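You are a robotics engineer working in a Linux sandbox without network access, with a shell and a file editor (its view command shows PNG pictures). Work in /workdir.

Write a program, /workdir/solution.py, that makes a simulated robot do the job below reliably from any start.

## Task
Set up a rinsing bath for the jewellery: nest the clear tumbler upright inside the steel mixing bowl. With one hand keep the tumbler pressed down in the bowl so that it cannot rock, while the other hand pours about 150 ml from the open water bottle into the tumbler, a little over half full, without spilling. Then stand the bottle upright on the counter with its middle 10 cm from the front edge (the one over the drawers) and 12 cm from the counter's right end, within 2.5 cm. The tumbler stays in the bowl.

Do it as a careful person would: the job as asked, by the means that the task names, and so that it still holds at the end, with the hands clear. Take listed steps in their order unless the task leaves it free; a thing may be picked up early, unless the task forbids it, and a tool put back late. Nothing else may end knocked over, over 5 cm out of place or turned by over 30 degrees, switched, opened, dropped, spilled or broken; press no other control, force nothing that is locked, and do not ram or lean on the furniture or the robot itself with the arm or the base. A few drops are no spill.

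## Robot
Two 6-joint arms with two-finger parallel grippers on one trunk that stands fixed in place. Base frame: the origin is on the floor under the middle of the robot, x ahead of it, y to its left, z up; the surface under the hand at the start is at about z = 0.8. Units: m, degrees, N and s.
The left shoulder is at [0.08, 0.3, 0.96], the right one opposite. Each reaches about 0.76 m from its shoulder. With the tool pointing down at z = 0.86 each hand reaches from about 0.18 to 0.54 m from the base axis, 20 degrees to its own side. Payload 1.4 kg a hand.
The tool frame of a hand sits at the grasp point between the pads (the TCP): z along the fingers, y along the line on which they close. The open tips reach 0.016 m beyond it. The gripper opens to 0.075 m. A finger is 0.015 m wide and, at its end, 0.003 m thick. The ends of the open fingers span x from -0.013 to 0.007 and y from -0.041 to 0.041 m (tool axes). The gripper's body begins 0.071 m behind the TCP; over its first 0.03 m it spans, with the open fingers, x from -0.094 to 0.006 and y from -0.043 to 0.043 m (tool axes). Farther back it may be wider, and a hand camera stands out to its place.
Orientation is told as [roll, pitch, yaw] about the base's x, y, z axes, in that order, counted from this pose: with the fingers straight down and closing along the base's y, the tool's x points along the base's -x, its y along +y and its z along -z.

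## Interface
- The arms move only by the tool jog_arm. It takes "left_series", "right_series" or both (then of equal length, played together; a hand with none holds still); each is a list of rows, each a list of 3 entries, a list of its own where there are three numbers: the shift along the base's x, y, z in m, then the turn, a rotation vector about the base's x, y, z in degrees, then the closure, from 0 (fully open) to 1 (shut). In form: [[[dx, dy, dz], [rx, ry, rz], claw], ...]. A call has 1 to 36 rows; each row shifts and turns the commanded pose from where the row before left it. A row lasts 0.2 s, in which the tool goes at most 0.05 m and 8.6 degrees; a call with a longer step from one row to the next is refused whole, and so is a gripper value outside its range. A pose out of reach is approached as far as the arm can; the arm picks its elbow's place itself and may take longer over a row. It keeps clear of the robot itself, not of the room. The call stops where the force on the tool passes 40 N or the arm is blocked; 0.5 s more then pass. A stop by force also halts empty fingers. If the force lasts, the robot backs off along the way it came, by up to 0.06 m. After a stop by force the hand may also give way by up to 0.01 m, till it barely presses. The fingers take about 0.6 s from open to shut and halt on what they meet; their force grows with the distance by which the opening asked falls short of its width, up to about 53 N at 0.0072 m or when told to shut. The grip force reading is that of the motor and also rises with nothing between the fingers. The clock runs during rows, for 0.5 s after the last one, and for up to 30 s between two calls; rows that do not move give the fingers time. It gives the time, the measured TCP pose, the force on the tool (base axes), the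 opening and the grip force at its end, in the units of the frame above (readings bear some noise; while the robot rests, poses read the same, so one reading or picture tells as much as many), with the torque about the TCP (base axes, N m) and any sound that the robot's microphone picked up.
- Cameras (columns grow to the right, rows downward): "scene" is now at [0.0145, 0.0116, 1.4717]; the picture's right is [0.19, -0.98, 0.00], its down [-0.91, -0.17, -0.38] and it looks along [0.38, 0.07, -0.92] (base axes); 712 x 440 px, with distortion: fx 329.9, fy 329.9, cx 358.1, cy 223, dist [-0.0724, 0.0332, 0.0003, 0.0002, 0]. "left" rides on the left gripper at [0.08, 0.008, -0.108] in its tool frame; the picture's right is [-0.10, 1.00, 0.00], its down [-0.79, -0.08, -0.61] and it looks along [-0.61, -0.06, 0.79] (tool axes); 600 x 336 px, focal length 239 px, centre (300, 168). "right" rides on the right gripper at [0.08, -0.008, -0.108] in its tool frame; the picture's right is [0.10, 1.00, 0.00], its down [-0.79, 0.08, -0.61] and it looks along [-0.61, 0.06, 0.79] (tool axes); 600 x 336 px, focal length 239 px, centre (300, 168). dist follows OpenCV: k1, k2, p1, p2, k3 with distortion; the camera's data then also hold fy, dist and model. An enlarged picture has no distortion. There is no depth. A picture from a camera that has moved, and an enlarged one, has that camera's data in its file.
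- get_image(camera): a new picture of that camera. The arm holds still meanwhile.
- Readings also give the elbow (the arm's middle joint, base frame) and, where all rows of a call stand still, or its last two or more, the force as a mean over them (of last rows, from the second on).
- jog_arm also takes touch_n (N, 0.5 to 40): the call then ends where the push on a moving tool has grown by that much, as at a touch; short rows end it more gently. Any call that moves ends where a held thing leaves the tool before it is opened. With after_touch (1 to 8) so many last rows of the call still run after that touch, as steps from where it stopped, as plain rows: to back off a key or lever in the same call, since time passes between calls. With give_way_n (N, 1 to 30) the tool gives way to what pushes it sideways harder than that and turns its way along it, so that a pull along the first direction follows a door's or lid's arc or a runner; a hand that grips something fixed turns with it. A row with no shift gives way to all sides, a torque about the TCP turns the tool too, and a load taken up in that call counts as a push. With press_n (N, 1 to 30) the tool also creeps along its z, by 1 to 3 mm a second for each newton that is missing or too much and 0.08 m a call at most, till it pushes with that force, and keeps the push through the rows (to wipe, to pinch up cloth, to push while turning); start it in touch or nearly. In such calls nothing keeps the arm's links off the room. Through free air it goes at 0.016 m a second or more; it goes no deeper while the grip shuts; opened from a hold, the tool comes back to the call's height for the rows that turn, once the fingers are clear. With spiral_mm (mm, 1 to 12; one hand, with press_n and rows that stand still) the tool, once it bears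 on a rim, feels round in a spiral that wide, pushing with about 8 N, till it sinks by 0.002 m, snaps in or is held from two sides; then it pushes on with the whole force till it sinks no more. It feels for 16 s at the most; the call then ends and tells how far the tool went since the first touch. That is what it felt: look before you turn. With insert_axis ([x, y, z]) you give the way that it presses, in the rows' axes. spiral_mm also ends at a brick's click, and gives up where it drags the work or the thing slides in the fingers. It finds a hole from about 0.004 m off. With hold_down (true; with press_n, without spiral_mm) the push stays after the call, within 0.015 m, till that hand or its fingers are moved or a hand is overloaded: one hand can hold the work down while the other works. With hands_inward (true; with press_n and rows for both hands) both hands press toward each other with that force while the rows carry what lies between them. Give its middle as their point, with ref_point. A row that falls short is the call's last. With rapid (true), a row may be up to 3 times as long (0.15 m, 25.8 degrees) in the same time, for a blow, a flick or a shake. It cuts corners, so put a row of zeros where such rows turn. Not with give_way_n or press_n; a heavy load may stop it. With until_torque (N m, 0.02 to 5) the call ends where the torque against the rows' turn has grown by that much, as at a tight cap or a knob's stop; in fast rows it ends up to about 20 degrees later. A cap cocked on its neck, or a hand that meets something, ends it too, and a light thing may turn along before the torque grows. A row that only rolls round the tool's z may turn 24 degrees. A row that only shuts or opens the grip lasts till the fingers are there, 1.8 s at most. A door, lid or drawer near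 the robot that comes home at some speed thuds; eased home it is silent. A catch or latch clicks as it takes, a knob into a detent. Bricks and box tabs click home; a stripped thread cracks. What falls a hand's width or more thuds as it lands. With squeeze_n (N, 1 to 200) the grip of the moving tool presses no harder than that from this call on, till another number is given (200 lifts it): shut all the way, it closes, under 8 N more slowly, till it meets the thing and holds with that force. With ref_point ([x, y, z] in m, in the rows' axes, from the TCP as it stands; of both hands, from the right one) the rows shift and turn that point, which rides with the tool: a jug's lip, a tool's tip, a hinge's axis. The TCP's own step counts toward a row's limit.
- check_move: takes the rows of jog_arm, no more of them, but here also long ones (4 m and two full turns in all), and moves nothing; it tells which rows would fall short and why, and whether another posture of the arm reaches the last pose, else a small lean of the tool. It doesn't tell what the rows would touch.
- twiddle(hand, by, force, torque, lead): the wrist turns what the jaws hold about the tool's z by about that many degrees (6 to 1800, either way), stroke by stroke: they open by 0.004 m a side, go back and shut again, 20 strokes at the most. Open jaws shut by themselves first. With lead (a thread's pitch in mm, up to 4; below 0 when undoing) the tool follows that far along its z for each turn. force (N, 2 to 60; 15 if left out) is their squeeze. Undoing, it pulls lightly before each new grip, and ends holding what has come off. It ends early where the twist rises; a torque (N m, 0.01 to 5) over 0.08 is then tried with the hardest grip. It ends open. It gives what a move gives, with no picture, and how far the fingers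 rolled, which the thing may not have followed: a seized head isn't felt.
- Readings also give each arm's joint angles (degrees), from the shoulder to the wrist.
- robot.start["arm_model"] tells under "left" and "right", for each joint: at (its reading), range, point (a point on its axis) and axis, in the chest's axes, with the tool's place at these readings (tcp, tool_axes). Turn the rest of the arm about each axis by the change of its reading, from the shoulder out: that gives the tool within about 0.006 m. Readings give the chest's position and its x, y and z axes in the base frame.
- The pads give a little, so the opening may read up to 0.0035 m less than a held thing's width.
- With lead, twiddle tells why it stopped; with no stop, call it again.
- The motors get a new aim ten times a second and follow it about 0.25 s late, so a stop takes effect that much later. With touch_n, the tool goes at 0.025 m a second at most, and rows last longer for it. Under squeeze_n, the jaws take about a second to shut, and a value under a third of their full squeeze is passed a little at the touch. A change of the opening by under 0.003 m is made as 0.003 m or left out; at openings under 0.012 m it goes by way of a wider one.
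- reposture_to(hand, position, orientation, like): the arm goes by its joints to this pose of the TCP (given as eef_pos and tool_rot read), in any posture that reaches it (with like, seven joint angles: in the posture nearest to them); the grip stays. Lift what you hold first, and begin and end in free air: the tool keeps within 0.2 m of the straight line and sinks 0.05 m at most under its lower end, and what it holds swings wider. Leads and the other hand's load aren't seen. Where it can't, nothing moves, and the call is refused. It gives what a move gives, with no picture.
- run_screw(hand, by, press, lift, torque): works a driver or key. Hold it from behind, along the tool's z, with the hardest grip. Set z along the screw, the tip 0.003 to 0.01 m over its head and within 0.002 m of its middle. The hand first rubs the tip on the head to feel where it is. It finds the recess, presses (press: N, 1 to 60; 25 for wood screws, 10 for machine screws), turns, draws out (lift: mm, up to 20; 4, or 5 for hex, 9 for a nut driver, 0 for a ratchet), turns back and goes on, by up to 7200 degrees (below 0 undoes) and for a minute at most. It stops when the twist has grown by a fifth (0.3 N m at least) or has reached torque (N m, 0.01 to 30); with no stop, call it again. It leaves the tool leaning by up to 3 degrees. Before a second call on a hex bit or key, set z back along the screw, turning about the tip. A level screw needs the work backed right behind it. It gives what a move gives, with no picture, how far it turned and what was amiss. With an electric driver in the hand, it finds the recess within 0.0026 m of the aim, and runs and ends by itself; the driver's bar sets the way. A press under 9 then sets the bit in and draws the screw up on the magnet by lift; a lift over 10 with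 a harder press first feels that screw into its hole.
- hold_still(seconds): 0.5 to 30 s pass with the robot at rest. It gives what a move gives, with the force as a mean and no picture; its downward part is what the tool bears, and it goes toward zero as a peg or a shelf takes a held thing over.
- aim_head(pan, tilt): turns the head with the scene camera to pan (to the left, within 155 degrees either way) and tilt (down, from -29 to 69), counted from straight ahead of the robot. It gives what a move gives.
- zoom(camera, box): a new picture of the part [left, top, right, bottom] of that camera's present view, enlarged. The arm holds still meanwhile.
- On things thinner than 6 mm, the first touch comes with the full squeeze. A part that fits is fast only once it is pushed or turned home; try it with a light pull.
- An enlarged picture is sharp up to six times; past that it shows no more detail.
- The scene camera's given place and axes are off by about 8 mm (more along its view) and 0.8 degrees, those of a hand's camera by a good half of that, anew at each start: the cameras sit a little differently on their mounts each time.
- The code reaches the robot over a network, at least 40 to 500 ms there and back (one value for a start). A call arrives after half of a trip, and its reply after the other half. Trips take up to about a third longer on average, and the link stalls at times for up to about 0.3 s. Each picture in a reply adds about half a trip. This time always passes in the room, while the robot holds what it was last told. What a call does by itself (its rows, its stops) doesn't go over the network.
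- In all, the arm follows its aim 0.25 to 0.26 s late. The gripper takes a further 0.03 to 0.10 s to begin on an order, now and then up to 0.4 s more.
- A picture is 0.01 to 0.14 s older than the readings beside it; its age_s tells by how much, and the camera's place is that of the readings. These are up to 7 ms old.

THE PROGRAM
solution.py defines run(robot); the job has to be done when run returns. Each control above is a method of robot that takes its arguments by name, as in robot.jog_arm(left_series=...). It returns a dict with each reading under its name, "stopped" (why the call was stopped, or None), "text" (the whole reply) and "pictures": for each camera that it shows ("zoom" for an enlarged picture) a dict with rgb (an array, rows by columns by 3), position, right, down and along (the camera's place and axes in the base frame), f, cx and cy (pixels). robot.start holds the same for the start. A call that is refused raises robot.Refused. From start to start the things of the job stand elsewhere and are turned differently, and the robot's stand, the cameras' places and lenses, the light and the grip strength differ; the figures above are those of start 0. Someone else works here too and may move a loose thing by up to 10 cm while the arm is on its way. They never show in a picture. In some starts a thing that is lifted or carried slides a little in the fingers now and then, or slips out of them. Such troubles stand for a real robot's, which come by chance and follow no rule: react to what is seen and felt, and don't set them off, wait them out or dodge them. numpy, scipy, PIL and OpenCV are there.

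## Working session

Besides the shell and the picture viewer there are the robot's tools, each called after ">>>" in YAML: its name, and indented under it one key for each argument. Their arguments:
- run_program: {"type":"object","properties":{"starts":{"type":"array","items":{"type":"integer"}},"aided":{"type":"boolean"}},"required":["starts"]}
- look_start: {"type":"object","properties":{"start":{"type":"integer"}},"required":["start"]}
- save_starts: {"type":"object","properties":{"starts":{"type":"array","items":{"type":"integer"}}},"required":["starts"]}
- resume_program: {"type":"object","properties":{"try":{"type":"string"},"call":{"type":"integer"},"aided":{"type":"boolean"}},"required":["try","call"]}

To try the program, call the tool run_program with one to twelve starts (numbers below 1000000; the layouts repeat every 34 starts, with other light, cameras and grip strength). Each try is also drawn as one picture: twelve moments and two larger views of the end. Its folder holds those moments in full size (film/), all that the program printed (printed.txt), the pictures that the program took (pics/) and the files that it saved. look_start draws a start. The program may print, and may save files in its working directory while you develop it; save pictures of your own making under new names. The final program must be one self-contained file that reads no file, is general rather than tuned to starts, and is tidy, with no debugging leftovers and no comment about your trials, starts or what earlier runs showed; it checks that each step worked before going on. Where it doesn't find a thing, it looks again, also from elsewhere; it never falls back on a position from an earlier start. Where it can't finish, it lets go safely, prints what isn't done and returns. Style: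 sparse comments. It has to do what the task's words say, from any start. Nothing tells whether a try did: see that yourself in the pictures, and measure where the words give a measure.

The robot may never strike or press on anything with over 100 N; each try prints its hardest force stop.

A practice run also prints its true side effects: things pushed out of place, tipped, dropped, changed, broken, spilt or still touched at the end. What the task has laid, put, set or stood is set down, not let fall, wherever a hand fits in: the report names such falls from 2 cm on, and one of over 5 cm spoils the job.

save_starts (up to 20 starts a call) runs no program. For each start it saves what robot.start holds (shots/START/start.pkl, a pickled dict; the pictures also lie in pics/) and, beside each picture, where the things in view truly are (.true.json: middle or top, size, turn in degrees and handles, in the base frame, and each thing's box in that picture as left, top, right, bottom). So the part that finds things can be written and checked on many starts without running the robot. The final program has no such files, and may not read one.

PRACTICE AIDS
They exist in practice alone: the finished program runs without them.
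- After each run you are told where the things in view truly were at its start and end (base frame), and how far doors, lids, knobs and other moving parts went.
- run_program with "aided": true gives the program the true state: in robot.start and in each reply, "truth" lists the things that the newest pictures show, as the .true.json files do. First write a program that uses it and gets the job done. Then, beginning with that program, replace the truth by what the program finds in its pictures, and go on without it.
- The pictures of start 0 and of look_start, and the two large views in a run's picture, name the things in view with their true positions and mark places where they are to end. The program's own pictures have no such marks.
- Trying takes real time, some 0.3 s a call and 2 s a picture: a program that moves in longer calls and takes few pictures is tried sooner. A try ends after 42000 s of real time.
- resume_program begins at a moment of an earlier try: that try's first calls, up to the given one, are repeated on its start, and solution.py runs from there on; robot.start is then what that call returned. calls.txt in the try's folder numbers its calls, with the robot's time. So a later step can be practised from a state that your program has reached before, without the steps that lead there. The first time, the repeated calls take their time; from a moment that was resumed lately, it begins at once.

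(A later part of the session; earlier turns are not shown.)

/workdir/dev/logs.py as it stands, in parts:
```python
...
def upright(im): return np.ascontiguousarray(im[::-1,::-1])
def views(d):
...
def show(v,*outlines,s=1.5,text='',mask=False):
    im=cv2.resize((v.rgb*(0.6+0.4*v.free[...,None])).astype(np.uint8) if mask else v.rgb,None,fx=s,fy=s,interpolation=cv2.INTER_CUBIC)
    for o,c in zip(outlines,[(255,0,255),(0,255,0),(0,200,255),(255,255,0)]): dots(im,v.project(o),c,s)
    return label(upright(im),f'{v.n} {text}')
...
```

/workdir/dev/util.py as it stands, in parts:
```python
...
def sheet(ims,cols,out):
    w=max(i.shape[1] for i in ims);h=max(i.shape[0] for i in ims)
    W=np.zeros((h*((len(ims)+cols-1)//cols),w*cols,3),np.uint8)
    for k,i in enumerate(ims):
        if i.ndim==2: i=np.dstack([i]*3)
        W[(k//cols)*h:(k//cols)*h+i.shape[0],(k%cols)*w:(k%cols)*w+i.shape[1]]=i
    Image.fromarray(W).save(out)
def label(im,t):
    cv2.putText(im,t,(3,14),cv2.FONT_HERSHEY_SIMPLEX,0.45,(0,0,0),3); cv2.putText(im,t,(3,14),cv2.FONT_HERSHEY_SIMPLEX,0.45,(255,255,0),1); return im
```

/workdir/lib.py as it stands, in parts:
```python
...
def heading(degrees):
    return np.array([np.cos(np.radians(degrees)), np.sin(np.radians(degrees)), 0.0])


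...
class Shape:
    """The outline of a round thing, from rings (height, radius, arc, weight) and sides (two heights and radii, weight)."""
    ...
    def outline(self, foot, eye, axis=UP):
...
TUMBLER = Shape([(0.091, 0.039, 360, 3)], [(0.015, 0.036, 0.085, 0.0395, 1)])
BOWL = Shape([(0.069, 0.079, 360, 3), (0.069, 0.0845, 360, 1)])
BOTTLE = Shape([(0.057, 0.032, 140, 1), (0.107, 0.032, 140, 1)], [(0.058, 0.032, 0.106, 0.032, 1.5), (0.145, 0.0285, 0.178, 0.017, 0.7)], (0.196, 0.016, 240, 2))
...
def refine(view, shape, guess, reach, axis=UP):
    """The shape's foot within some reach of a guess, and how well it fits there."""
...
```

```bash
cd /workdir && ls runs runs/013* && for d in runs/013*/*/; do echo == $d; cat $d/notes.txt 2>/dev/null | grep -v '  go ' ; done | head -230; cat dev/logs.py dev/ruler.py dev/weigh.py dev/truth.py
```

```text
runs:
003_start5
004_start5
005_start5
006_start5
007_start5
008_start14
008_start21
008_start30
009_start14
009_start21
009_start30
010_start14
010_start5
011_start1
011_start14
012_start14
012_start24
012_start5
013_start24
013_start31
013_start5
013_start52

runs/013_start24:
calls.txt
film
film.png
log.pkl
notes.txt
pics
printed.txt
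solution.py

runs/013_start31:
calls.txt
film
film.png
log.pkl
notes.txt
pics
printed.txt
solution.py

runs/013_start5:
calls.txt
film
film.png
log.pkl
notes.txt
pics
printed.txt
solution.py

runs/013_start52:
calls.txt
film
film.png
log.pkl
notes.txt
pics
printed.txt
solution.py
== runs/013_start24/film/
== runs/013_start24/pics/
== runs/013_start31/film/
== runs/013_start31/pics/
== runs/013_start5/film/
== runs/013_start5/pics/
== runs/013_start52/film/
== runs/013_start52/pics/
import pickle,cv2,numpy as np,sys
sys.path[:0]=['/workdir','/workdir/dev']
from util import sheet,label,dots
def load(d):
    log=pickle.load(open(f'/workdir/runs/{d}/log.pkl','rb'))
    for _,_,e in log:
        for p in e['pictures'].values(): p['rgb']=cv2.imdecode(np.frombuffer(p['rgb'],np.uint8),cv2.IMREAD_COLOR)
    return log
def upright(im): return np.ascontiguousarray(im[::-1,::-1])
def views(d):
    "every hand picture of a run as a placed View, by call number"
    import lib
    log=load(d); out={}; truth={}
    class R:
        start=log[0][2]
        def get_image(self,camera): return self.reply
    r=R(); readings=dict(r.start); H={s:lib.Hand(r,s,readings) for s in('left','right')}; first={'left':[],'right':[]}
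    for i,(name,kw,e) in enumerate(log):
        for t in e.get('truth') or []:
            if 'centre' in t: truth[t['name']]=t
        if 'left_eef_pos' in e: readings.update(e)
        if name in('get_image','zoom') and kw['camera'] in H:
            s=kw['camera']; h=H[s]; r.reply={'pictures':{s:list(e['pictures'].values())[0]}}
            if len(first[s])<3:
                v=h.picture(); first[s].append(v)
                if len(first[s])==3: h.calibrate(first[s])
            elif name=='zoom': v=h.picture(); h.place_camera(v)
            else: v=h.look()
            v.side=s; v.truth=dict(truth); v.hand=h; v.n=i; out[i]=v
            v.T={k:np.array(truth[n]['centre'])-[0,0,z] for k,n,z in(('bowl','wash bowl',.035),('tumbler','tumbler',.046),('bottle','water bottle',.1065)) if n in truth}
        for v in out.values():
            if not hasattr(v,'pose') and len(first[v.side])==3: v.pose=v.hand.true(*v.read); v.skew=v.hand.skew.copy(); v.mount=v.hand.mount
    return out,log
def show(v,*outlines,s=1.5,text='',mask=False):
    im=cv2.resize((v.rgb*(0.6+0.4*v.free[...,None])).astype(np.uint8) if mask else v.rgb,None,fx=s,fy=s,interpolation=cv2.INTER_CUBIC)
    for o,c in zip(outlines,[(255,0,255),(0,255,0),(0,200,255),(255,255,0)]): dots(im,v.project(o),c,s)
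    return label(upright(im),f'{v.n} {text}')
if __name__=='__main__':
    log=load(sys.argv[1]); ns=[int(a) for a in sys.argv[3:]]
    if len(ns)==2 and ns[1]<0: ns=[i for i in range(ns[0],min(-ns[1]+1,len(log))) if log[i][2]['pictures']]
    sheet([label(upright(p['rgb']),f'{i} {c}') for i in ns for c,p in log[i][2]['pictures'].items()],int(sys.argv[2]),'/workdir/view/a.png')
import sys; sys.path[:0]=['/workdir/dev','/workdir']
from logs import *; from lib import *
PROF=np.array([[0,.03],[.01,.032],[.125,.032],[.135,.0315],[.143,.029],[.18,.0165],[.19,.0135],[.213,.013]])
def ruler(v,foot,hs,rad,axis=UP,s=2,arcs=((-35,-5),(185,215)),text=''):
    im=cv2.resize(v.rgb,None,fx=s,fy=s,interpolation=cv2.INTER_CUBIC); t=unit((v.eye-foot)-((v.eye-foot)@axis)*axis); tags=[]
    for k,h in enumerate(hs):
        for a0,a1 in arcs:
            P=v.project([foot+h*axis+rad(h)*turn(axis,a)@t for a in np.linspace(a0,a1,20)])*s+(s-1)/2
            cv2.polylines(im,[np.round(P*16).astype(np.int32)],False,(255,0,0) if k%2==0 else (0,0,255),1,cv2.LINE_AA,4)
            if k%2==0: tags.append((P[0],h))
    im=upright(im)
    for P,h in tags: cv2.putText(im,f'{h*1000:.0f}',(int(im.shape[1]-P[0])+2,int(im.shape[0]-P[1])+4),0,.4,(255,0,0),1,cv2.LINE_AA)
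    return label(im,f'{v.n} {text}')
def zoomfit(v,shape,guess,blur=2.5):
    f=lambda feet,b: shape.match(v,feet,UP,blur=b,floor=2.)
    g=guess+lattice(around(.006,.001),around(.006,.001),around(.006,.001)); best=g[np.argmax(f(g,4.))]
    return climb(lambda x:f(x,blur),best,.0006)
import sys,os; sys.path[:0]=['/workdir/dev','/workdir']
from logs import *; from lib import *
np.set_printoptions(precision=2,suppress=True,linewidth=190)
def track(d,side):
    log=load(d)
    class R: start=log[0][2]
    rd=dict(R.start); h=Hand(R,side,rd); aim=h.read(); out={}
    for i,(n,kw,e) in enumerate(log):
        if n=='jog_arm' and side+'_series' in kw:
            for s,t,c in kw[side+'_series']: aim=aim[0]+s,turn(t,1)@aim[1]
            rd.update(e); out[i]=(h.chain.inverse(*aim,-10),h.joints(),aim,h.read(),e)
    return out,h,log
def groups(d):
    T,h,log=track(d,'right'); ns=[i for i in T if 'right_mean force' in T[i][4] and T[i][4]['right_gripper_width']<.07 and len(log[i][1]['right_series'])>8]
    G=[[ns[0]]]
    for a,b in zip(ns,ns[1:]): G[-1].append(b) if b==a+1 else G.append([b])
    return T,h,log,G
if __name__=='__main__':
  for d in sys.argv[1:]:
    T,h,log,G=groups(d); print(d); base=None
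    for g in G:
        X=np.array([np.r_[(T[n][0]-T[n][1])[1:5],(T[n][2][0]-T[n][3][0])*1000,(T[n][0]-T[n][1])[1:4].sum(),T[n][4]['right_mean force'][2]] for n in g]); q=T[g[0]][1]
        gv=h.chain.give(q,np.zeros(3)); S=np.r_[-gv[1:5],-(h.chain.forward(q+gv)[0]-h.chain.forward(q)[0])*1000,-gv[1:4].sum(),-1]
        m=X.mean(0); sd=np.sqrt((X[::2].var(0,ddof=1)+X[1::2].var(0,ddof=1))/2)
        if base is None: base=m; print('    abs j2 j3 j4 j5 x y z pitch Fz',m/S,' sd',sd/abs(S))
        else: print('    ml',((base-m)/S*102).round(),' fric',(X[::2].mean(0)-X[1::2].mean(0))[:3]/2)
import json,numpy as np
def layout(s):
    s%=34; T={}
    for c in ['scene','left','right']:
        for t in json.load(open(f'/workdir/shots/{s}/pics/000_{c}.true.json'))['things']:
            if 'centre' in t: T.setdefault(t['name'],np.array(t['centre']))
            elif t['name']=='wash bowl': T.setdefault('wash bowl',np.array(t['top'])+[0,0,.031])
    T['corner']=T['lid']+[-0.21,-0.15,-0.006]
    return T
```

```bash
cd /workdir && for d in runs/013_start{5,52,24}; do echo == $d; cat $d/notes.txt | grep -v '  go ' | cut -c1-170; done; tail -5 runs/013_start5/calls.txt | cut -c1-200
```

```text
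== runs/013_start5
12 survey 0.784 0.755 0.627 bowl[0,1,-4] tumbler[4,1,-1] bottle[2,2,3] corner[-4,-2,0]
14 face 0.658 tumbler[6,-1,-3]
18 above 0.731 tumbler[5,0,-2]
22 pinched 0.008 tumbler[7,1,-3]t2
23 taken -0.003 0.000 0.013
24 heft 2.7
27 nest 0.100 0.189 bowl[13,-18,-6] tumbler[4,0,-1]t2
30 nest 0.035 0.615 bowl[1,1,1] tumbler[4,1,-1]t2
33 nest 0.020 0.721 bowl[-1,9,1] tumbler[5,1,0]t2
40 seated  tumbler[0,9,1]
44 held 0.006 -0.001 0.000 -0.002 0.116 0.536 -0.070 2.3 -0.600 3.4 tumbler[1,4,0]t2
49 bottle 0.519 bottle[-1,-1,10]
53 bottle 0.569 bottle[1,1,13]
56 bottle 0.650 bottle[-2,2,12]
58 bottle 0.539 bottle[-1,3,12]
61 taken 0.060 -0.004 -0.002 0.014 -0.586 1.3 -0.108
62 heft 5.1
77 weigh 4.9 4.8
84 ring standoff seen-rim [-19,-116,86] seen-guess [0,-5,-13] true [-19,-116,87] t41 tumbler t3
87 ring standoff seen-rim [-22,-111,99] seen-guess [-2,-6,-14] true [-22,-110,99] t41 tumbler t3
91 ring 58 None true [-1,-38,69] t58 tumbler t3
98 ring top seen-rim [-3,-29,40] seen-guess [6,-7,-10] true [-3,-34,42] t79 tumbler t3
98    tilt 79 79.3 1.1 -0.660 3.5
112 weigh 0.810 0.778
119 ring 58 None true [2,-41,69] t58 tumbler t3
126 ring top seen-rim [3,-32,39] seen-guess [6,-6,-10] true [3,-37,42] t82 tumbler t3
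126    tilt 82 81.9 1.1 -0.670 3.8
140 weigh 1.2 1.3
147 ring 58 None true [2,-42,69] t57 tumbler t3
154 ring top seen-rim [2,-30,39] seen-guess [6,-6,-10] true [1,-36,42] t84 tumbler t3
154    tilt 84 84.3 0.830 -0.630 4.0
168 weigh 1.6 1.7
175 over  bottle[2,5,18]t2
177 down 0.001 0.003 0.007 0.227 -2.4 1.2 bottle[-1,5,11]
178 open 0.001 0.003 0.007 0.183 -2.4 1.2
185 stood 0.563 -0.005 -0.004 0.006 bottle[4,9,7] corner[2,12,0]
187 eased 0.000 -0.001 0.002
188 opened 0.000 -0.001 0.002
191 left 0.630 tumbler[4,1,1]
194 left 0.593 tumbler[4,1,-2]
== runs/013_start52
12 survey 0.740 0.861 0.634 bowl[1,2,-4] tumbler[0,-3,2] bottle[4,3,1] corner[-6,0,0]
14 face 0.888 tumbler[-3,-5,1]
18 above 0.692 tumbler[0,-5,4]
23 pinched 0.009 tumbler[0,-5,4]t1
24 taken -0.003 -0.000 0.012
25 heft 2.8
28 nest 0.100 0.225 bowl[0,-16,6] tumbler[-4,-8,7]t1
31 nest 0.035 0.672 bowl[-6,5,9] tumbler[-1,-6,7]t1
34 nest 0.020 0.684 bowl[-10,5,11] tumbler[-2,-7,8]t1
41 seated  tumbler[-12,5,11]
45 held 0.005 -0.002 0.000 -0.002 0.152 0.261 0.034 3.1 -1.5 3.4 tumbler[-7,0,10]t2
50 bottle 0.641 bottle[4,2,0]
54 bottle 0.538 bottle[10,4,4]
57 bottle 0.645 bottle[3,4,4]
60 bottle 0.450 bottle[6,3,3]
63 taken 0.060 -0.004 -0.000 0.015 0.122 1.3 0.113
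64 heft 4.9
80 weigh 4.9 4.9
87 ring standoff seen-rim [-22,-120,104] seen-guess [-6,-12,8] true [-26,-117,106] t42 tumbler t2
90 ring standoff seen-rim [-16,-107,96] seen-guess [-6,-12,8] true [-21,-105,97] t42 tumbler t2
94 ring 58 None true [-4,-33,69] t57 tumbler t2
101 ring top seen-rim [0,-25,42] seen-guess [-7,-6,11] true [-2,-26,47] t78 tumbler t2
101    tilt 79 78.5 0.790 -0.600 3.6
115 weigh 0.508 0.560
122 ring 58 None true [-4,-32,68] t58 tumbler t2
129 ring top seen-rim [-1,-23,35] seen-guess [-8,-4,9] true [-3,-26,40] t81 tumbler t2
129    tilt 82 81.6 1.1 -0.810 3.7
143 weigh 1.1 1.0
150 ring 58 None true [-7,-33,68] t57 tumbler t2
157 ring top seen-rim [-3,-23,36] seen-guess [-8,-4,9] true [-5,-25,42] t83 tumbler t2
157    tilt 84 83.5 1.1 -0.710 4.0
171 weigh 1.4 1.3
178 over  bottle[9,2,4]t1
180 down -0.002 0.001 -0.001 0.106 0.514 0.080 bottle[9,2,2]t1
181 open -0.001 0.001 -0.001 0.046 0.220 0.080
188 stood 0.158 -0.006 -0.000 0.002 bottle[6,1,2] corner[-4,0,0]
190 eased 0.000 -0.001 0.003
191 opened 0.001 -0.001 0.005
194 left 0.605 tumbler[-1,-7,4]
197 left 0.584 tumbler[-1,-8,4]
== runs/013_start24
12 survey 0.782 0.842 0.514 bowl[-3,5,0] tumbler[-3,-3,0] bottle[3,4,-2] corner[-6,8,0]
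14 face 0.741 tumbler[-2,-4,2]
18 above 0.474 tumbler[-30,-42,6]
25 pinched 0.000 tumbler[-30,-41,6]
26 taken 0.005 -0.001 0.025
27 heft 0.010
31 nest 0.100 0.331 bowl[-1,-18,3] tumbler[-12,-258,99]
34 nest 0.035 0.653 bowl[-6,6,8] tumbler[-11,-260,37]
37 nest 0.020 0.692 bowl[-6,7,8] tumbler[-16,-258,28]
43 seated  tumbler[-13,-258,12]
47 held 0.000 -0.017 0.012 -0.025 3.5 5.0 0.307 2.0 -0.800 0.900 tumbler[-13,-258,12]
51 bottle 0.609 bottle[-3,-6,8]
54 bottle 0.585 bottle[-3,-1,12]
56 bottle 0.642 bottle[-2,0,12]
58 bottle 0.523 bottle[-3,0,12]
61 taken 0.062 -0.002 -0.000 0.017 0.182 1.3 -0.324
62 heft 4.9
78 weigh 4.7 4.7
85 ring standoff seen-rim [-23,-134,102] seen-guess [-9,-27,-1] true [-47,-363,75] t43 tumbler t0
88 ring standoff None true [-37,-334,74] t43 tumbler t0
92 ring 58 None true [-14,-266,52] t59 tumbler t0
99 ring top seen-rim [-2,-28,50] seen-guess [-6,-28,15] true [-23,-261,18] t77 tumbler t0
99    tilt 79 80.7 -0.510 0.360 0.760
113 weigh 0.332 0.421
120 ring 58 None true [-16,-280,41] t55 tumbler t0
127 ring top seen-rim [2,-40,48] seen-guess [-6,-38,13] true [-17,-281,16] t78 tumbler t0
127    tilt 82 83.7 -0.430 0.240 0.290
141 weigh 0.604 0.539
148 ring 58 None true [-9,-289,40] t55 tumbler t0
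155 ring top None true [-14,-288,13] t80 tumbler t0
155    tilt 84 85.4 -0.290 0.100 0.180
169 weigh 0.901 0.827
179 over  bottle[-14,3,25]t4
182 down 0.012 0.007 0.033 0.555 -6.6 2.1 bottle[-16,-2,10]t4
183 open 0.004 0.001 0.004 -0.689 -1.3 -0.090
190 stood 0.606 0.014 0.001 0.004 bottle[-3,5,5] corner[-6,6,0]
192 eased 0.003 -0.003 0.007
193 opened 0.004 -0.003 0.009
196 left 0.308 tumbler[-18,-240,12]
199 left 0.246 tumbler[4,-249,13]
191 376.0 s get_image
192 376.2 s zoom
193 380.4 s jog_arm
194 380.5 s get_image
195 380.7 s zoom
```

View /workdir/runs/013_start52/film.png

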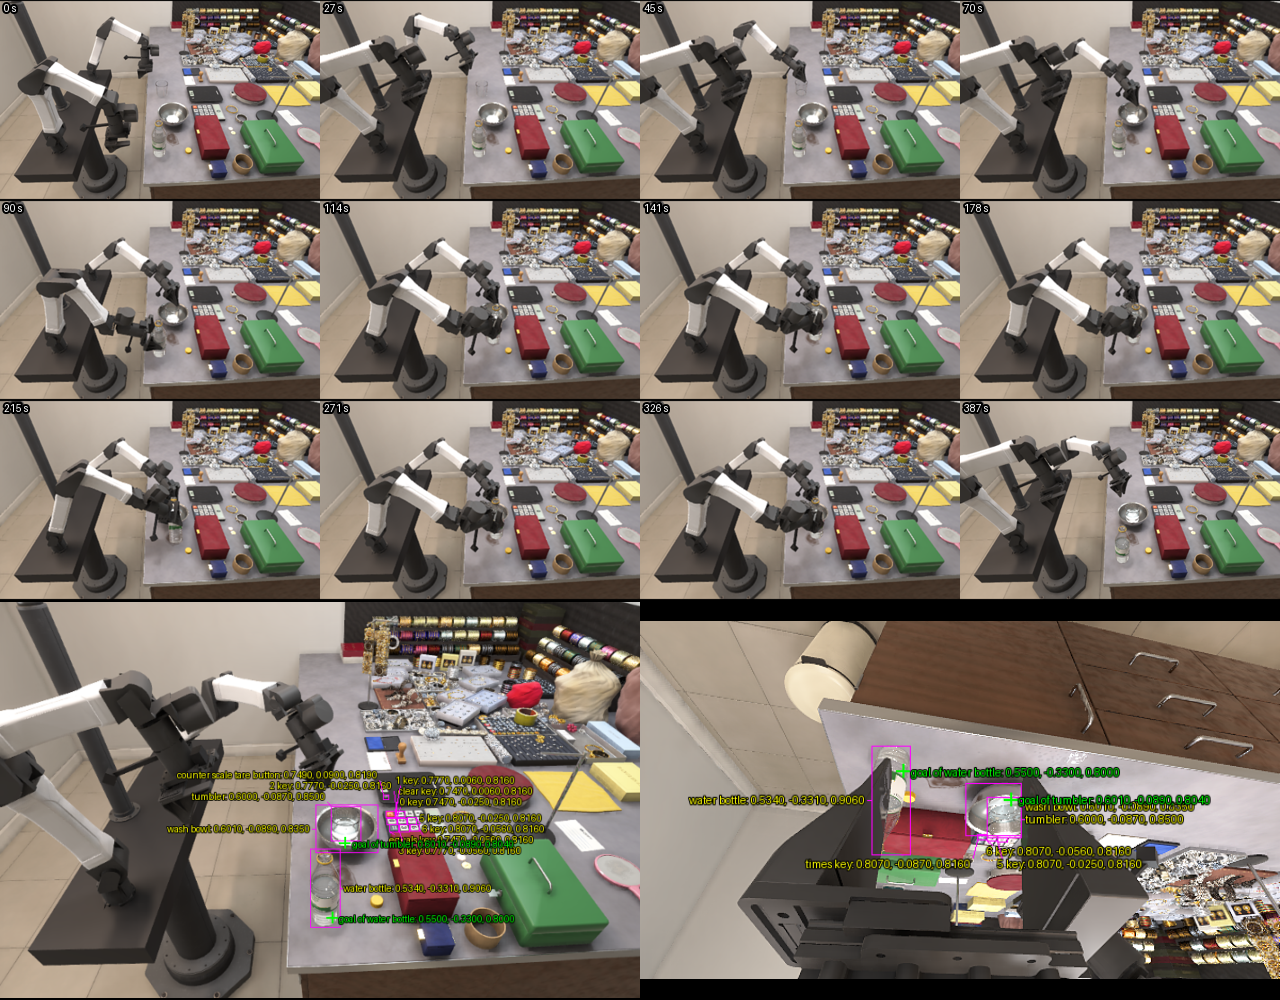

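```bash
cd /workdir && python dev/logs.py 013_start52 3 6 -64 && python -c "
from PIL import Image; print(Image.open('/workdir/view/a.png').size)"; cat dev/util.py; cat dev/geo.py | head -70
```

```text
(1800, 2688)
import numpy as np, json, pickle, glob, cv2, os
from PIL import Image
def load_pic(f):
    c=json.load(open(f[:-4]+'.json'))
    c={k:(np.array(v,float) if isinstance(v,list) else v) for k,v in c.items()}
    c['rgb']=np.array(Image.open(f).convert('RGB')); return c
def proj(c,P):
    d=np.atleast_2d(P)-c['position']; z=d@c['along']
    x,y=d@c['right']/z,d@c['down']/z
    if 'dist' in c:
        k1,k2,p1,p2,k3=c['dist']; r2=x*x+y*y; k=1+k1*r2+k2*r2*r2+k3*r2**3
        x,y=x*k+2*p1*x*y+p2*(r2+2*x*x), y*k+p1*(r2+2*y*y)+2*p2*x*y
    uv=np.stack([c['cx']+c['f']*x,c['cy']+c.get('fy',c['f'])*y],-1); uv[z<0.01]=np.nan
    return uv
def circ(c,r,z=None,n=60):
    a=np.linspace(0,2*np.pi,n); P=np.array(c,float)+r*np.stack([np.cos(a),np.sin(a),0*a],1)
    if z is not None: P[:,2]=z
    return P
def dots(im,uv,col,s=1,r=1):
    for u,v in uv:
        if np.isfinite(u) and abs(u)<1e4 and abs(v)<1e4: cv2.circle(im,(int(round((u+.5)*s-.5)),int(round((v+.5)*s-.5))),r,col,-1)
def sheet(ims,cols,out):
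    w=max(i.shape[1] for i in ims);h=max(i.shape[0] for i in ims)
    W=np.zeros((h*((len(ims)+cols-1)//cols),w*cols,3),np.uint8)
    for k,i in enumerate(ims):
        if i.ndim==2: i=np.dstack([i]*3)
        W[(k//cols)*h:(k//cols)*h+i.shape[0],(k%cols)*w:(k%cols)*w+i.shape[1]]=i
    Image.fromarray(W).save(out)
def label(im,t):
    cv2.putText(im,t,(3,14),cv2.FONT_HERSHEY_SIMPLEX,0.45,(0,0,0),3); cv2.putText(im,t,(3,14),cv2.FONT_HERSHEY_SIMPLEX,0.45,(255,255,0),1); return im
import sys; sys.path.insert(0,'dev')
from kin import *; from truth import *
from scipy.spatial import cKDTree
def seg(a,b,n): return np.linspace(a,b,n)
def hand_pts(w):
    h=w/2; P=[]
    for s in(-1,1):
        for u in np.linspace(0,1,9):
            z=0.016-0.082*u; x0=-0.008-0.086*u; t=0.003+0.03*u
            for y in(h,h+t): P+=list(seg([x0,s*y,z],[0.007,s*y,z],2+int(u*7)))
    for z in(-0.068,-0.088):
        for y in np.linspace(-max(h+0.033,.055),max(h+0.033,.055),10): P+=list(seg([-0.094,y,z],[0.006,y,z],7))
    P=np.array(P); r=np.zeros(len(P))
    S=[([-0.044,0,z],0.031) for z in(-0.11,-0.13,-0.15,-0.17,-0.19)]+[([-0.085,0,-0.105],0.02),([0.088,0,-0.116],0.02)]+[(p,0.008) for p in seg([0.08,0,-0.115],[-0.01,0,-0.14],6)]
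    return np.r_[P,[s[0] for s in S]],np.r_[r,[s[1] for s in S]]
def arm_pts(ch,p,R,w):
    q=ch.inverse(p,R)
    if q is None: return None
    P,r=hand_pts(w); P=P@R.T+p
    sh,el,wr,kn=ch.forward(q,True)
    a5=-attitude(q[0],180-q[1]-q[2]-q[3])[:,0]
    E=np.r_[seg(el,wr,10),seg(wr,kn+0.055*a5,4),[kn+0.06*a5]]
    return np.r_[P,E],np.r_[r,np.full(len(E),0.036)],q
PROF=np.array([[0,.03],[.01,.032],[.135,.032],[.16,.026],[.185,.015],[.197,.017],[.213,.013]])
def bottle_pts():
    h=np.linspace(0,.213,30); r=np.interp(h,*PROF.T); a=np.linspace(0,2*np.pi,16,endpoint=False)
    return np.array([[rr*np.cos(t),rr*np.sin(t),hh] for hh,rr in zip(h,r) for t in a])
BP=bottle_pts()
def cyl(P,r,c,R,z1):
    d=np.hypot(*(P[:,:2]-c[:2]).T)-R; e=P[:,2]-z1
    return (np.where((d>0)&(e>0),np.hypot(d,e),np.maximum(d,e))-r).min()
L=Chain([.06,.3,.96]); Rr=Chain([.06,-.3,.96])
def pour(C,beta,sig,tau,z,alpha=18,hg=0.078,back=0.012):
    Rb=turn(UP,beta)@turn([0,1,0],tau); R=Rb@turn(UP,sig)@attitude(0,90-alpha)
    lip=C-back*heading(beta); lip[2]=z; base=lip-Rb@[0.012,0,0.213]
    return base+hg*Rb[:,2],R,BP@Rb.T+base
def ev(C,K,beta,sig,lean=56,daz=0):
    az=bearing(C-L.base)+daz; p=C+0.035*heading(az+90); p[2]=0.886
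    A=arm_pts(L,p,attitude(az,lean),0.008)
    if A is None: return None
    tr=cKDTree(A[0]); out=[]
    for tau in(50,60,70,80,88):
        for z in np.arange(0.91,1.03,0.004):
            p,R,B=pour(C,beta,sig,tau,z); a=arm_pts(Rr,p,R,0.061)
            if a is None: return None
            P=np.r_[a[0],B]; r=np.r_[a[1],np.zeros(len(B))]
            over=P[:,0]>K[0]-r
            cl=min(cyl(P,r,C,.04,.896),cyl(P,r,C,.085,.87),(P[over,2]-r[over]).min()-.8)
            if cl>0.014: break
        d=np.linalg.norm(P[:,None]-A[0][None],axis=2)-r[:,None]-A[1][None]
        box=np.maximum(K[0]+0.257-P[:,0],P[:,2]-0.885)-r
        out.append((z,d[:len(a[0])].min(),d[len(a[0]):].min(),box.min(),a[2]))
    return out
if __name__=='__main__':
  for s in[24,31,7,18,14]:
    T=layout(s); C=T['wash bowl']; print('start',s,C)
    for beta in(60,75,90):
        for sig in(-30,-45,-60):
            o=ev(C,T['corner'],beta,sig)
            if o is None: print('  ',beta,sig,'--'); continue
            print('  ',beta,sig,'z',[round(x[0]*1000-896) for x in o],'arm',[round(x[1]*1000) for x in o],'bot',round(min(x[2] for x in o)*1000),'box',round(min(x[3] for x in o)*1000),'q',np.round(o[3][4]))
```

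View /workdir/view/a.png

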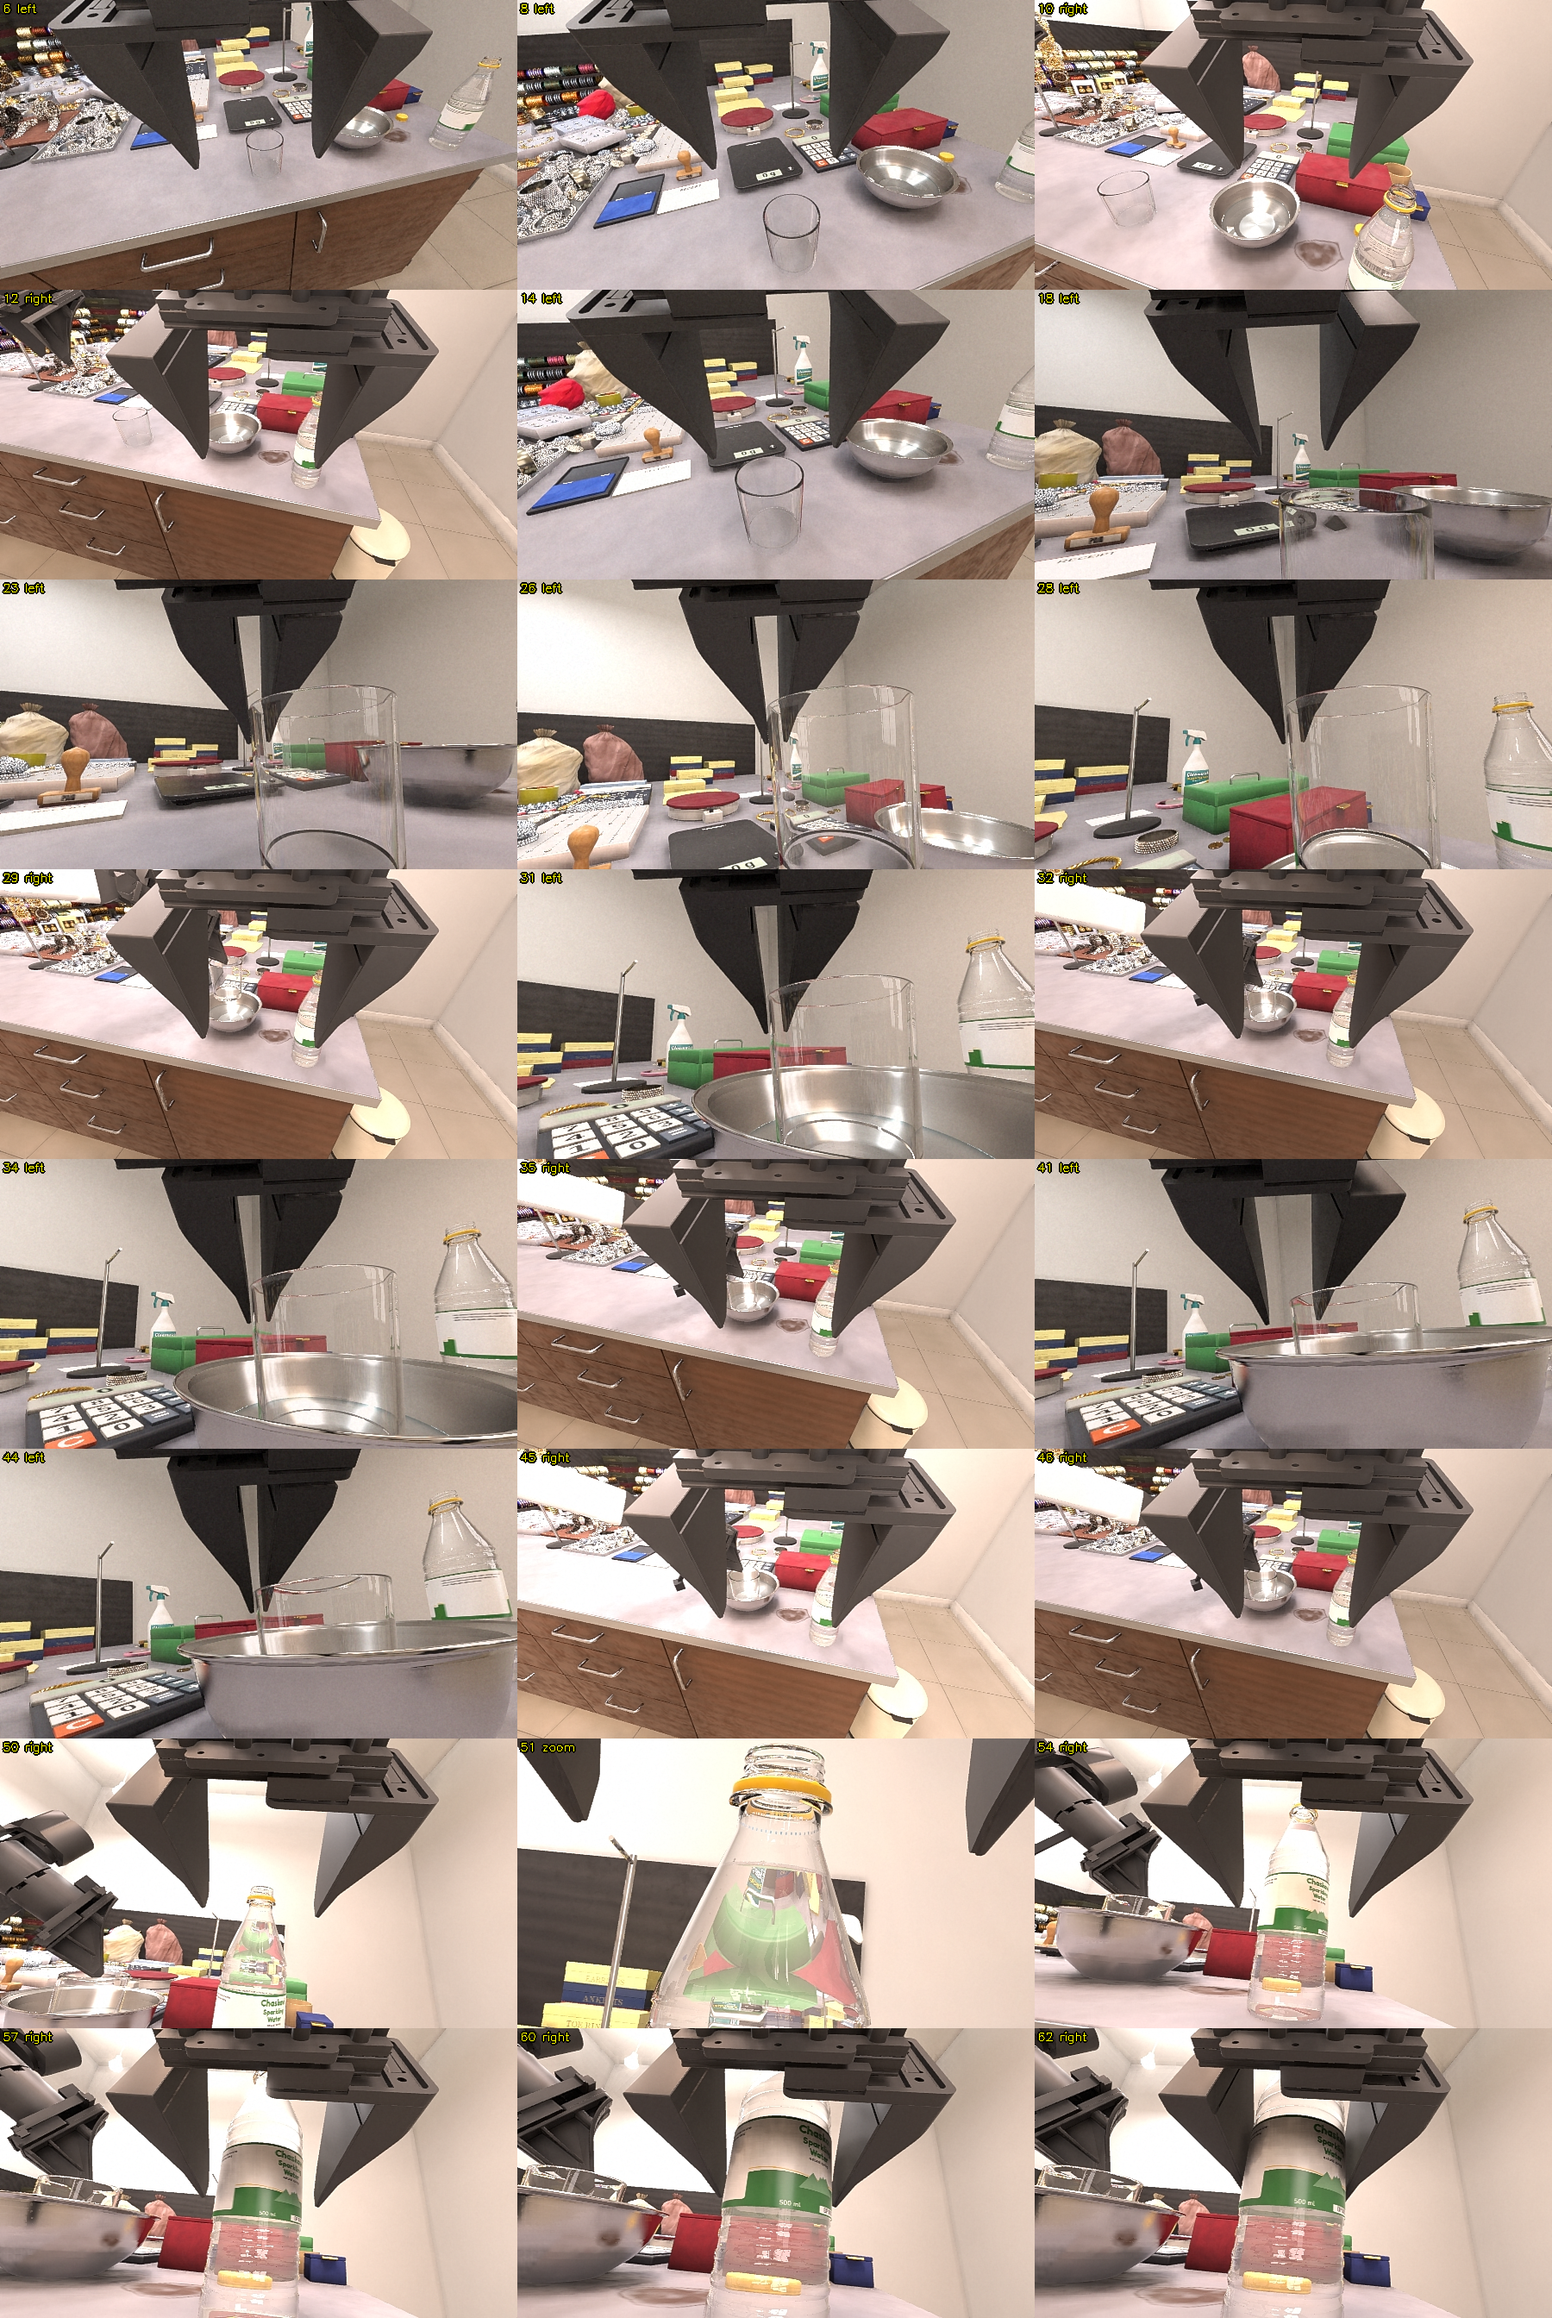

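```bash
cd /workdir && cat > dev/f1.py <<'E'
import sys; sys.path[:0]=['/workdir/dev','/workdir']
from logs import *; from lib import *
import re
rng=np.random.default_rng(0)
for d in sys.argv[1:]:
    V,log=views(d); print(d)
    for line in open(f'runs/{d}/notes.txt'):
        w=line.split()
        if len(w)<3 or w[1] not in('face','above','bottle','seated','pinched','nest'): continue
        n=max(k for k in V if k<=int(w[0])); v=V[n]
        name={'bottle':'bottle','nest':'bowl'}.get(w[1],'tumbler'); S={'bottle':BOTTLE,'bowl':BOWL,'tumbler':TUMBLER}[name]
        t=v.T[name]; f,s=refine(v,S,t,0.016); fs=[]
        for k in range(10):
            g=t+rng.uniform(.035,.1)*heading(rng.uniform(0,360)); g[2]=f[2]; fs.append(refine(v,S,g,0.016)[1])
        print(f'  {n} {w[1]:8s} true {s:.2f}',np.round((f-t)*1000),'false',np.round(np.sort(fs)[::-1][:4],2))
E
(python dev/f1.py 013_start5 013_start24 012_start14 > /tmp/a.txt & python dev/f1.py 013_start52 013_start31 012_start24 > /tmp/b.txt; wait); cat /tmp/a.txt /tmp/b.txt
```

```text
013_start5
  14 face     true 0.66 [ 6. -1. -3.] false [0.66 0.28 0.27 0.27]
  18 above    true 0.73 [ 4.  0. -2.] false [0.46 0.42 0.36 0.35]
  22 pinched  true 0.37 [ 6.  0. -2.] false [0.38 0.29 0.29 0.29]
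  27 nest     true 0.27 [ 26. -45.  -2.] false [0.31 0.28 0.27 0.27]
  30 nest     true 0.62 [0. 1. 1.] false [0.54 0.45 0.45 0.37]
  33 nest     true 0.72 [-1.  9.  1.] false [0.44 0.44 0.43 0.4 ]
  40 seated   true 0.30 [ 18. -18.   2.] false [0.17 0.17 0.17 0.12]
  49 bottle   true 0.52 [-1. -1. 10.] false [0.55 0.26 0.26 0.25]
  53 bottle   true 0.52 [ 0.  1. 13.] false [0.57 0.57 0.34 0.24]
  56 bottle   true 0.61 [-2.  2. 11.] false [0.3  0.3  0.28 0.25]
  58 bottle   true 0.50 [-1.  3. 12.] false [0.24 0.2  0.14 0.14]
013_start24
  14 face     true 0.74 [-2. -4.  1.] false [0.74 0.74 0.35 0.23]
  18 above    true 0.72 [-3.  1.  5.] false [0.7  0.7  0.43 0.42]
  25 pinched  true 0.49 [-3. -2.  4.] false [0.4  0.39 0.38 0.36]
  31 nest     true 0.33 [  0. -20.   2.] false [0.33 0.33 0.32 0.31]
  34 nest     true 0.58 [-11.   2.   6.] false [0.59 0.43 0.41 0.41]
  37 nest     true 0.67 [-7.  7.  7.] false [0.52 0.47 0.46 0.39]
  43 seated   true 0.00 [-8. 16.  0.] false [0.08 0.02 0.   0.  ]
  51 bottle   true 0.61 [-3. -6.  7.] false [0.37 0.27 0.23 0.23]
  54 bottle   true 0.55 [-3. -1. 12.] false [0.59 0.29 0.29 0.28]
  56 bottle   true 0.60 [-3. -1. 12.] false [0.46 0.44 0.32 0.28]
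  58 bottle   true 0.48 [-3. -1. 12.] false [0.24 0.19 0.19 0.17]
012_start14
  14 face     true 0.71 [-3. -4.  3.] false [0.71 0.36 0.36 0.21]
  20 above    true 0.60 [ 4. -7.  6.] false [0.59 0.57 0.48 0.46]
  24 pinched  true 0.36 [ 17. -17. -11.] false [0.73 0.68 0.68 0.59]
  29 nest     true 0.30 [  4. -24.   5.] false [0.34 0.31 0.31 0.3 ]
  36 nest     true 0.57 [-9.  1. 10.] false [0.49 0.46 0.46 0.44]
  41 nest     true 0.58 [-9.  1. 10.] false [0.51 0.48 0.46 0.46]
  49 seated   true 0.39 [ 15. -14.  -8.] false [0.59 0.57 0.57 0.54]
  58 bottle   true 0.66 [10. -4. -3.] false [0.26 0.24 0.24 0.21]
  61 bottle   true 0.55 [13. -1. -0.] false [0.55 0.22 0.22 0.2 ]
  63 bottle   true 0.64 [10. -1. -1.] false [0.35 0.27 0.24 0.23]
  66 bottle   true 0.51 [11. -2. -1.] false [0.39 0.2  0.2  0.17]
013_start52
  14 face     true 0.89 [-2. -6.  0.] false [0.89 0.89 0.31 0.31]
  18 above    true 0.72 [-2. -3.  4.] false [0.64 0.64 0.59 0.47]
  23 pinched  true 0.48 [ 0. -7.  7.] false [0.39 0.33 0.31 0.3 ]
  28 nest     true 0.24 [  0. -16.   6.] false [0.3  0.3  0.28 0.28]
  31 nest     true 0.70 [-6.  5.  9.] false [0.52 0.47 0.44 0.43]
  34 nest     true 0.65 [-7.  4. 10.] false [0.5  0.5  0.47 0.47]
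  41 seated   true 0.30 [  3. -15.  11.] false [0.21 0.2  0.2  0.2 ]
  50 bottle   true 0.64 [4. 2. 0.] false [0.31 0.3  0.3  0.29]
  54 bottle   true 0.54 [10.  4.  4.] false [0.54 0.32 0.32 0.19]
  57 bottle   true 0.64 [3. 4. 4.] false [0.38 0.28 0.27 0.25]
  60 bottle   true 0.45 [6. 3. 4.] false [0.22 0.19 0.17 0.16]
013_start31
  14 face     true 0.81 [2. 2. 0.] false [0.81 0.81 0.37 0.37]
  18 above    true 0.52 [ 8. -4.  1.] false [0.44 0.44 0.4  0.3 ]
  22 pinched  true 0.47 [1. 3. 5.] false [0.4  0.21 0.14 0.14]
  27 nest     true 0.26 [ 10. -17.  -3.] false [0.25 0.25 0.25 0.18]
  30 nest     true 0.70 [-1. 12.  8.] false [0.55 0.48 0.43 0.42]
  33 nest     true 0.73 [-2. 13.  9.] false [0.51 0.49 0.49 0.46]
  40 seated   true 0.00 [-8. 16.  0.] false [0.36 0.17 0.09 0.02]
  48 bottle   true 0.64 [7. 7. 0.] false [0.64 0.64 0.29 0.24]
  51 bottle   true 0.60 [10.  7.  1.] false [0.6  0.35 0.32 0.28]
  53 bottle   true 0.65 [ 6.  5. -0.] false [0.47 0.34 0.31 0.3 ]
  55 bottle   true 0.46 [11.  7.  0.] false [0.22 0.21 0.19 0.19]
012_start24
  14 face     true 0.75 [-4. -4.  2.] false [0.75 0.24 0.24 0.22]
  18 above    true 0.75 [-1. -2.  4.] false [0.76 0.59 0.57 0.54]
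  22 pinched  true 0.43 [  5. -10.   5.] false [0.36 0.2  0.2  0.18]
  28 nest     true 0.30 [ 18. -18.   7.] false [0.43 0.3  0.28 0.28]
```

```bash
cd /workdir && python - <<'E'
import sys; sys.path[:0]=['dev','.']
from logs import *
V,log=views('013_start24')
ns=[n for n in V if V[n].side=='right' and 58<n<184]; print(ns)
sheet([label(upright(V[n].rgb)[:,120:480].copy(),str(n)) for n in ns],4,'view/a.png')
print(log[-1][2].keys()); print([t for t in log[61][2].get('truth',[])][:3]); print([t for t in log[60][2].get('truth',[]) if t['name']=='water bottle'])
E
```

```text
[60, 63, 81, 97, 116, 125, 144, 153, 172, 179, 182]
dict_keys(['stopped', 'text', '2.73 times; it has an f, cx and cy of its own', 'truth', 'pictures'])
[{'name': 'tumbler', 'centre': [0.422, 0.251, 0.846], 'size': [0.08, 0.078, 0.092], 'yaw': 160.0, 'tilt': 0, 'foot_top_z': [0.8, 0.892]}, {'name': 'wash bowl', 'top': [0.415, -0.014, 0.804], 'size': [0.059, 0.059], 'yaw': 85.0}, {'name': 'water bottle', 'centre': [0.449, -0.3, 0.921], 'size': [0.064, 0.064, 0.213], 'yaw': -151.0, 'tilt': 2, 'foot_top_z': [0.813, 1.028]}]
[{'name': 'water bottle', 'centre': [0.45, -0.299, 0.907], 'size': [0.064, 0.064, 0.213], 'yaw': -150.0, 'tilt': 0, 'foot_top_z': [0.8, 1.013]}]
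```

View /workdir/view/a.png

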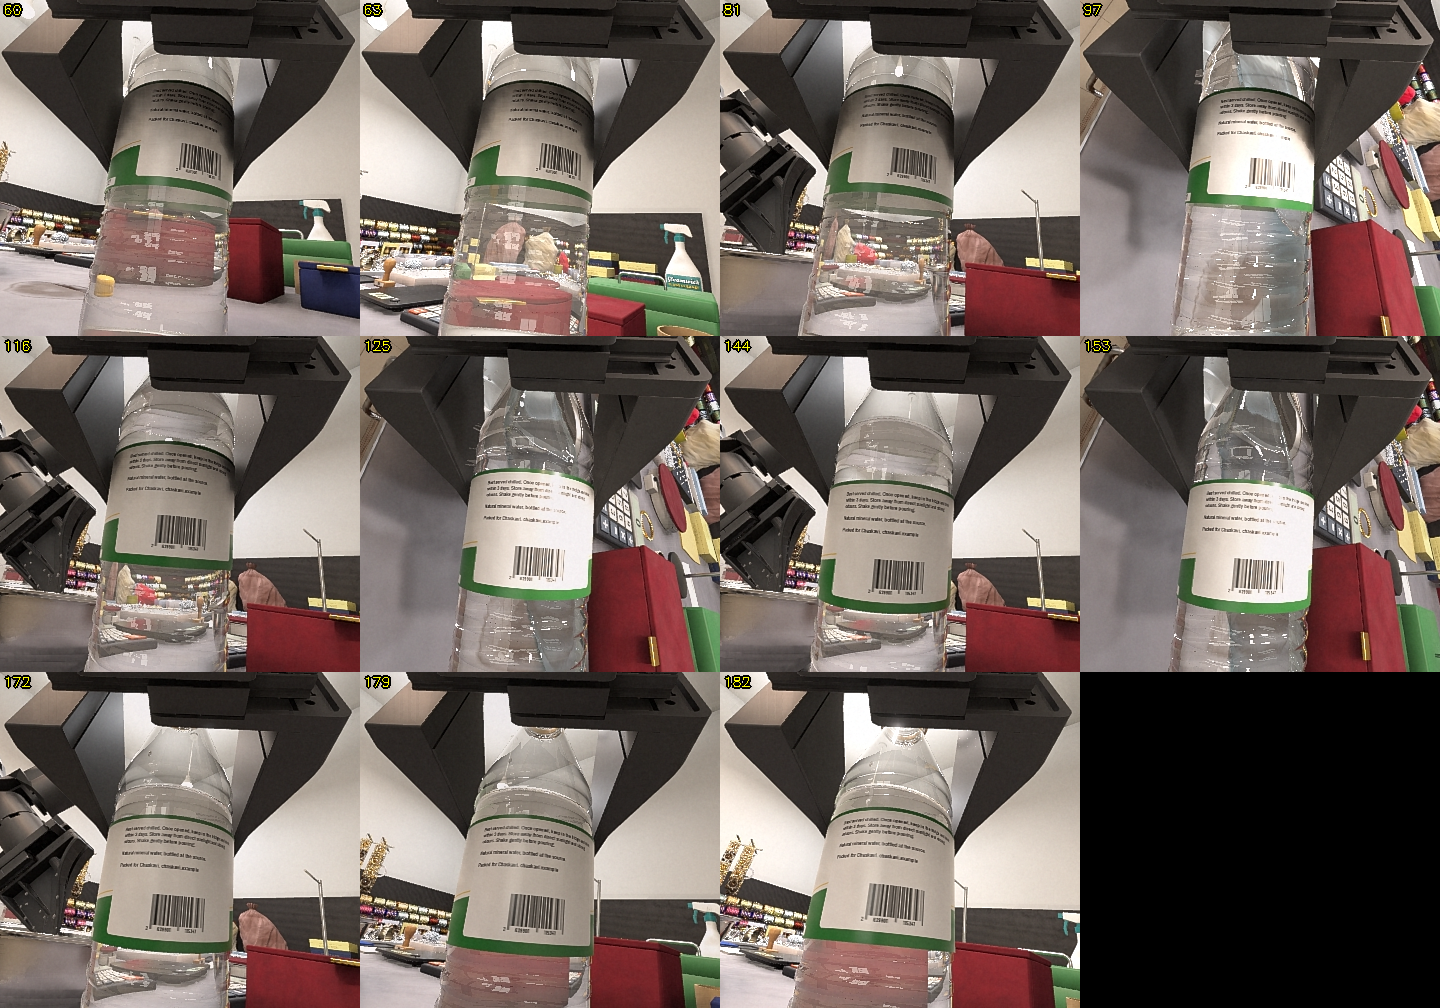

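```bash
cd /workdir && cat > dev/f2.py <<'E'
import sys; sys.path[:0]=['/workdir/dev','/workdir']
from logs import *; from lib import *
ims=[]
for d,ns in(('013_start52',(31,34)),('013_start31',(30,33)),('013_start5',(30,33))):
    V,log=views(d)
    for n in ns:
        v=V[n]; t=v.T['bowl']; f,s=refine(v,BOWL,t,0.016)
        out=[]
        for name,S in(('in',Shape([(0.069,0.079,360,3)])),('out',Shape([(0.069,0.0845,360,1)])),('both',Shape([(0.069,0.079,360,1),(0.069,0.0845,360,1)])),('b2',Shape([(0.070,0.081,360,1),(0.068,0.0855,360,1)]))):
            g,s2=refine(v,S,t,0.012); out.append(f'{name} {s2:.2f} {np.round((g-t)*1000)}')
        print(d,n,round(s,2),np.round((f-t)*1000),*out)
        ims.append(show(v,BOWL.outline(f,v.eye)[0],s=1.5)[200:,150:])
sheet(ims,2,'view/a.png')
E
python dev/f2.py
```

```text
013_start52 31 0.7 [-6.  5.  9.] in 0.78 [-8.  6. 10.] out 0.79 [-5. -2.  8.] both 0.64 [-5. -2.  8.] b2 0.64 [-7.  3.  8.]
013_start52 34 0.65 [-7.  4. 10.] in 0.72 [-10.   5.  10.] out 0.73 [-6. -3.  9.] both 0.60 [-11.   0.   9.] b2 0.63 [-4. -5.  9.]
013_start31 30 0.7 [-1. 12.  8.] in 0.79 [-1. 12.  8.] out 0.80 [2. 4. 6.] both 0.68 [-0.  5.  7.] b2 0.73 [2. 2. 6.]
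013_start31 33 0.73 [-2. 13.  9.] in 0.81 [-2. 14.  9.] out 0.82 [2. 5. 7.] both 0.65 [-2. 13.  8.] b2 0.68 [-2. 11.  7.]
013_start5 30 0.62 [0. 1. 1.] in 0.67 [3. 4. 2.] out 0.66 [ 2.  1. -1.] both 0.61 [1. 1. 0.] b2 0.63 [ 4.  0. -0.]
013_start5 33 0.72 [-1.  9.  1.] in 0.79 [-1.  9.  1.] out 0.79 [ 2.  1. -0.] both 0.67 [2. 2. 0.] b2 0.69 [ 4. -0.  0.]
```

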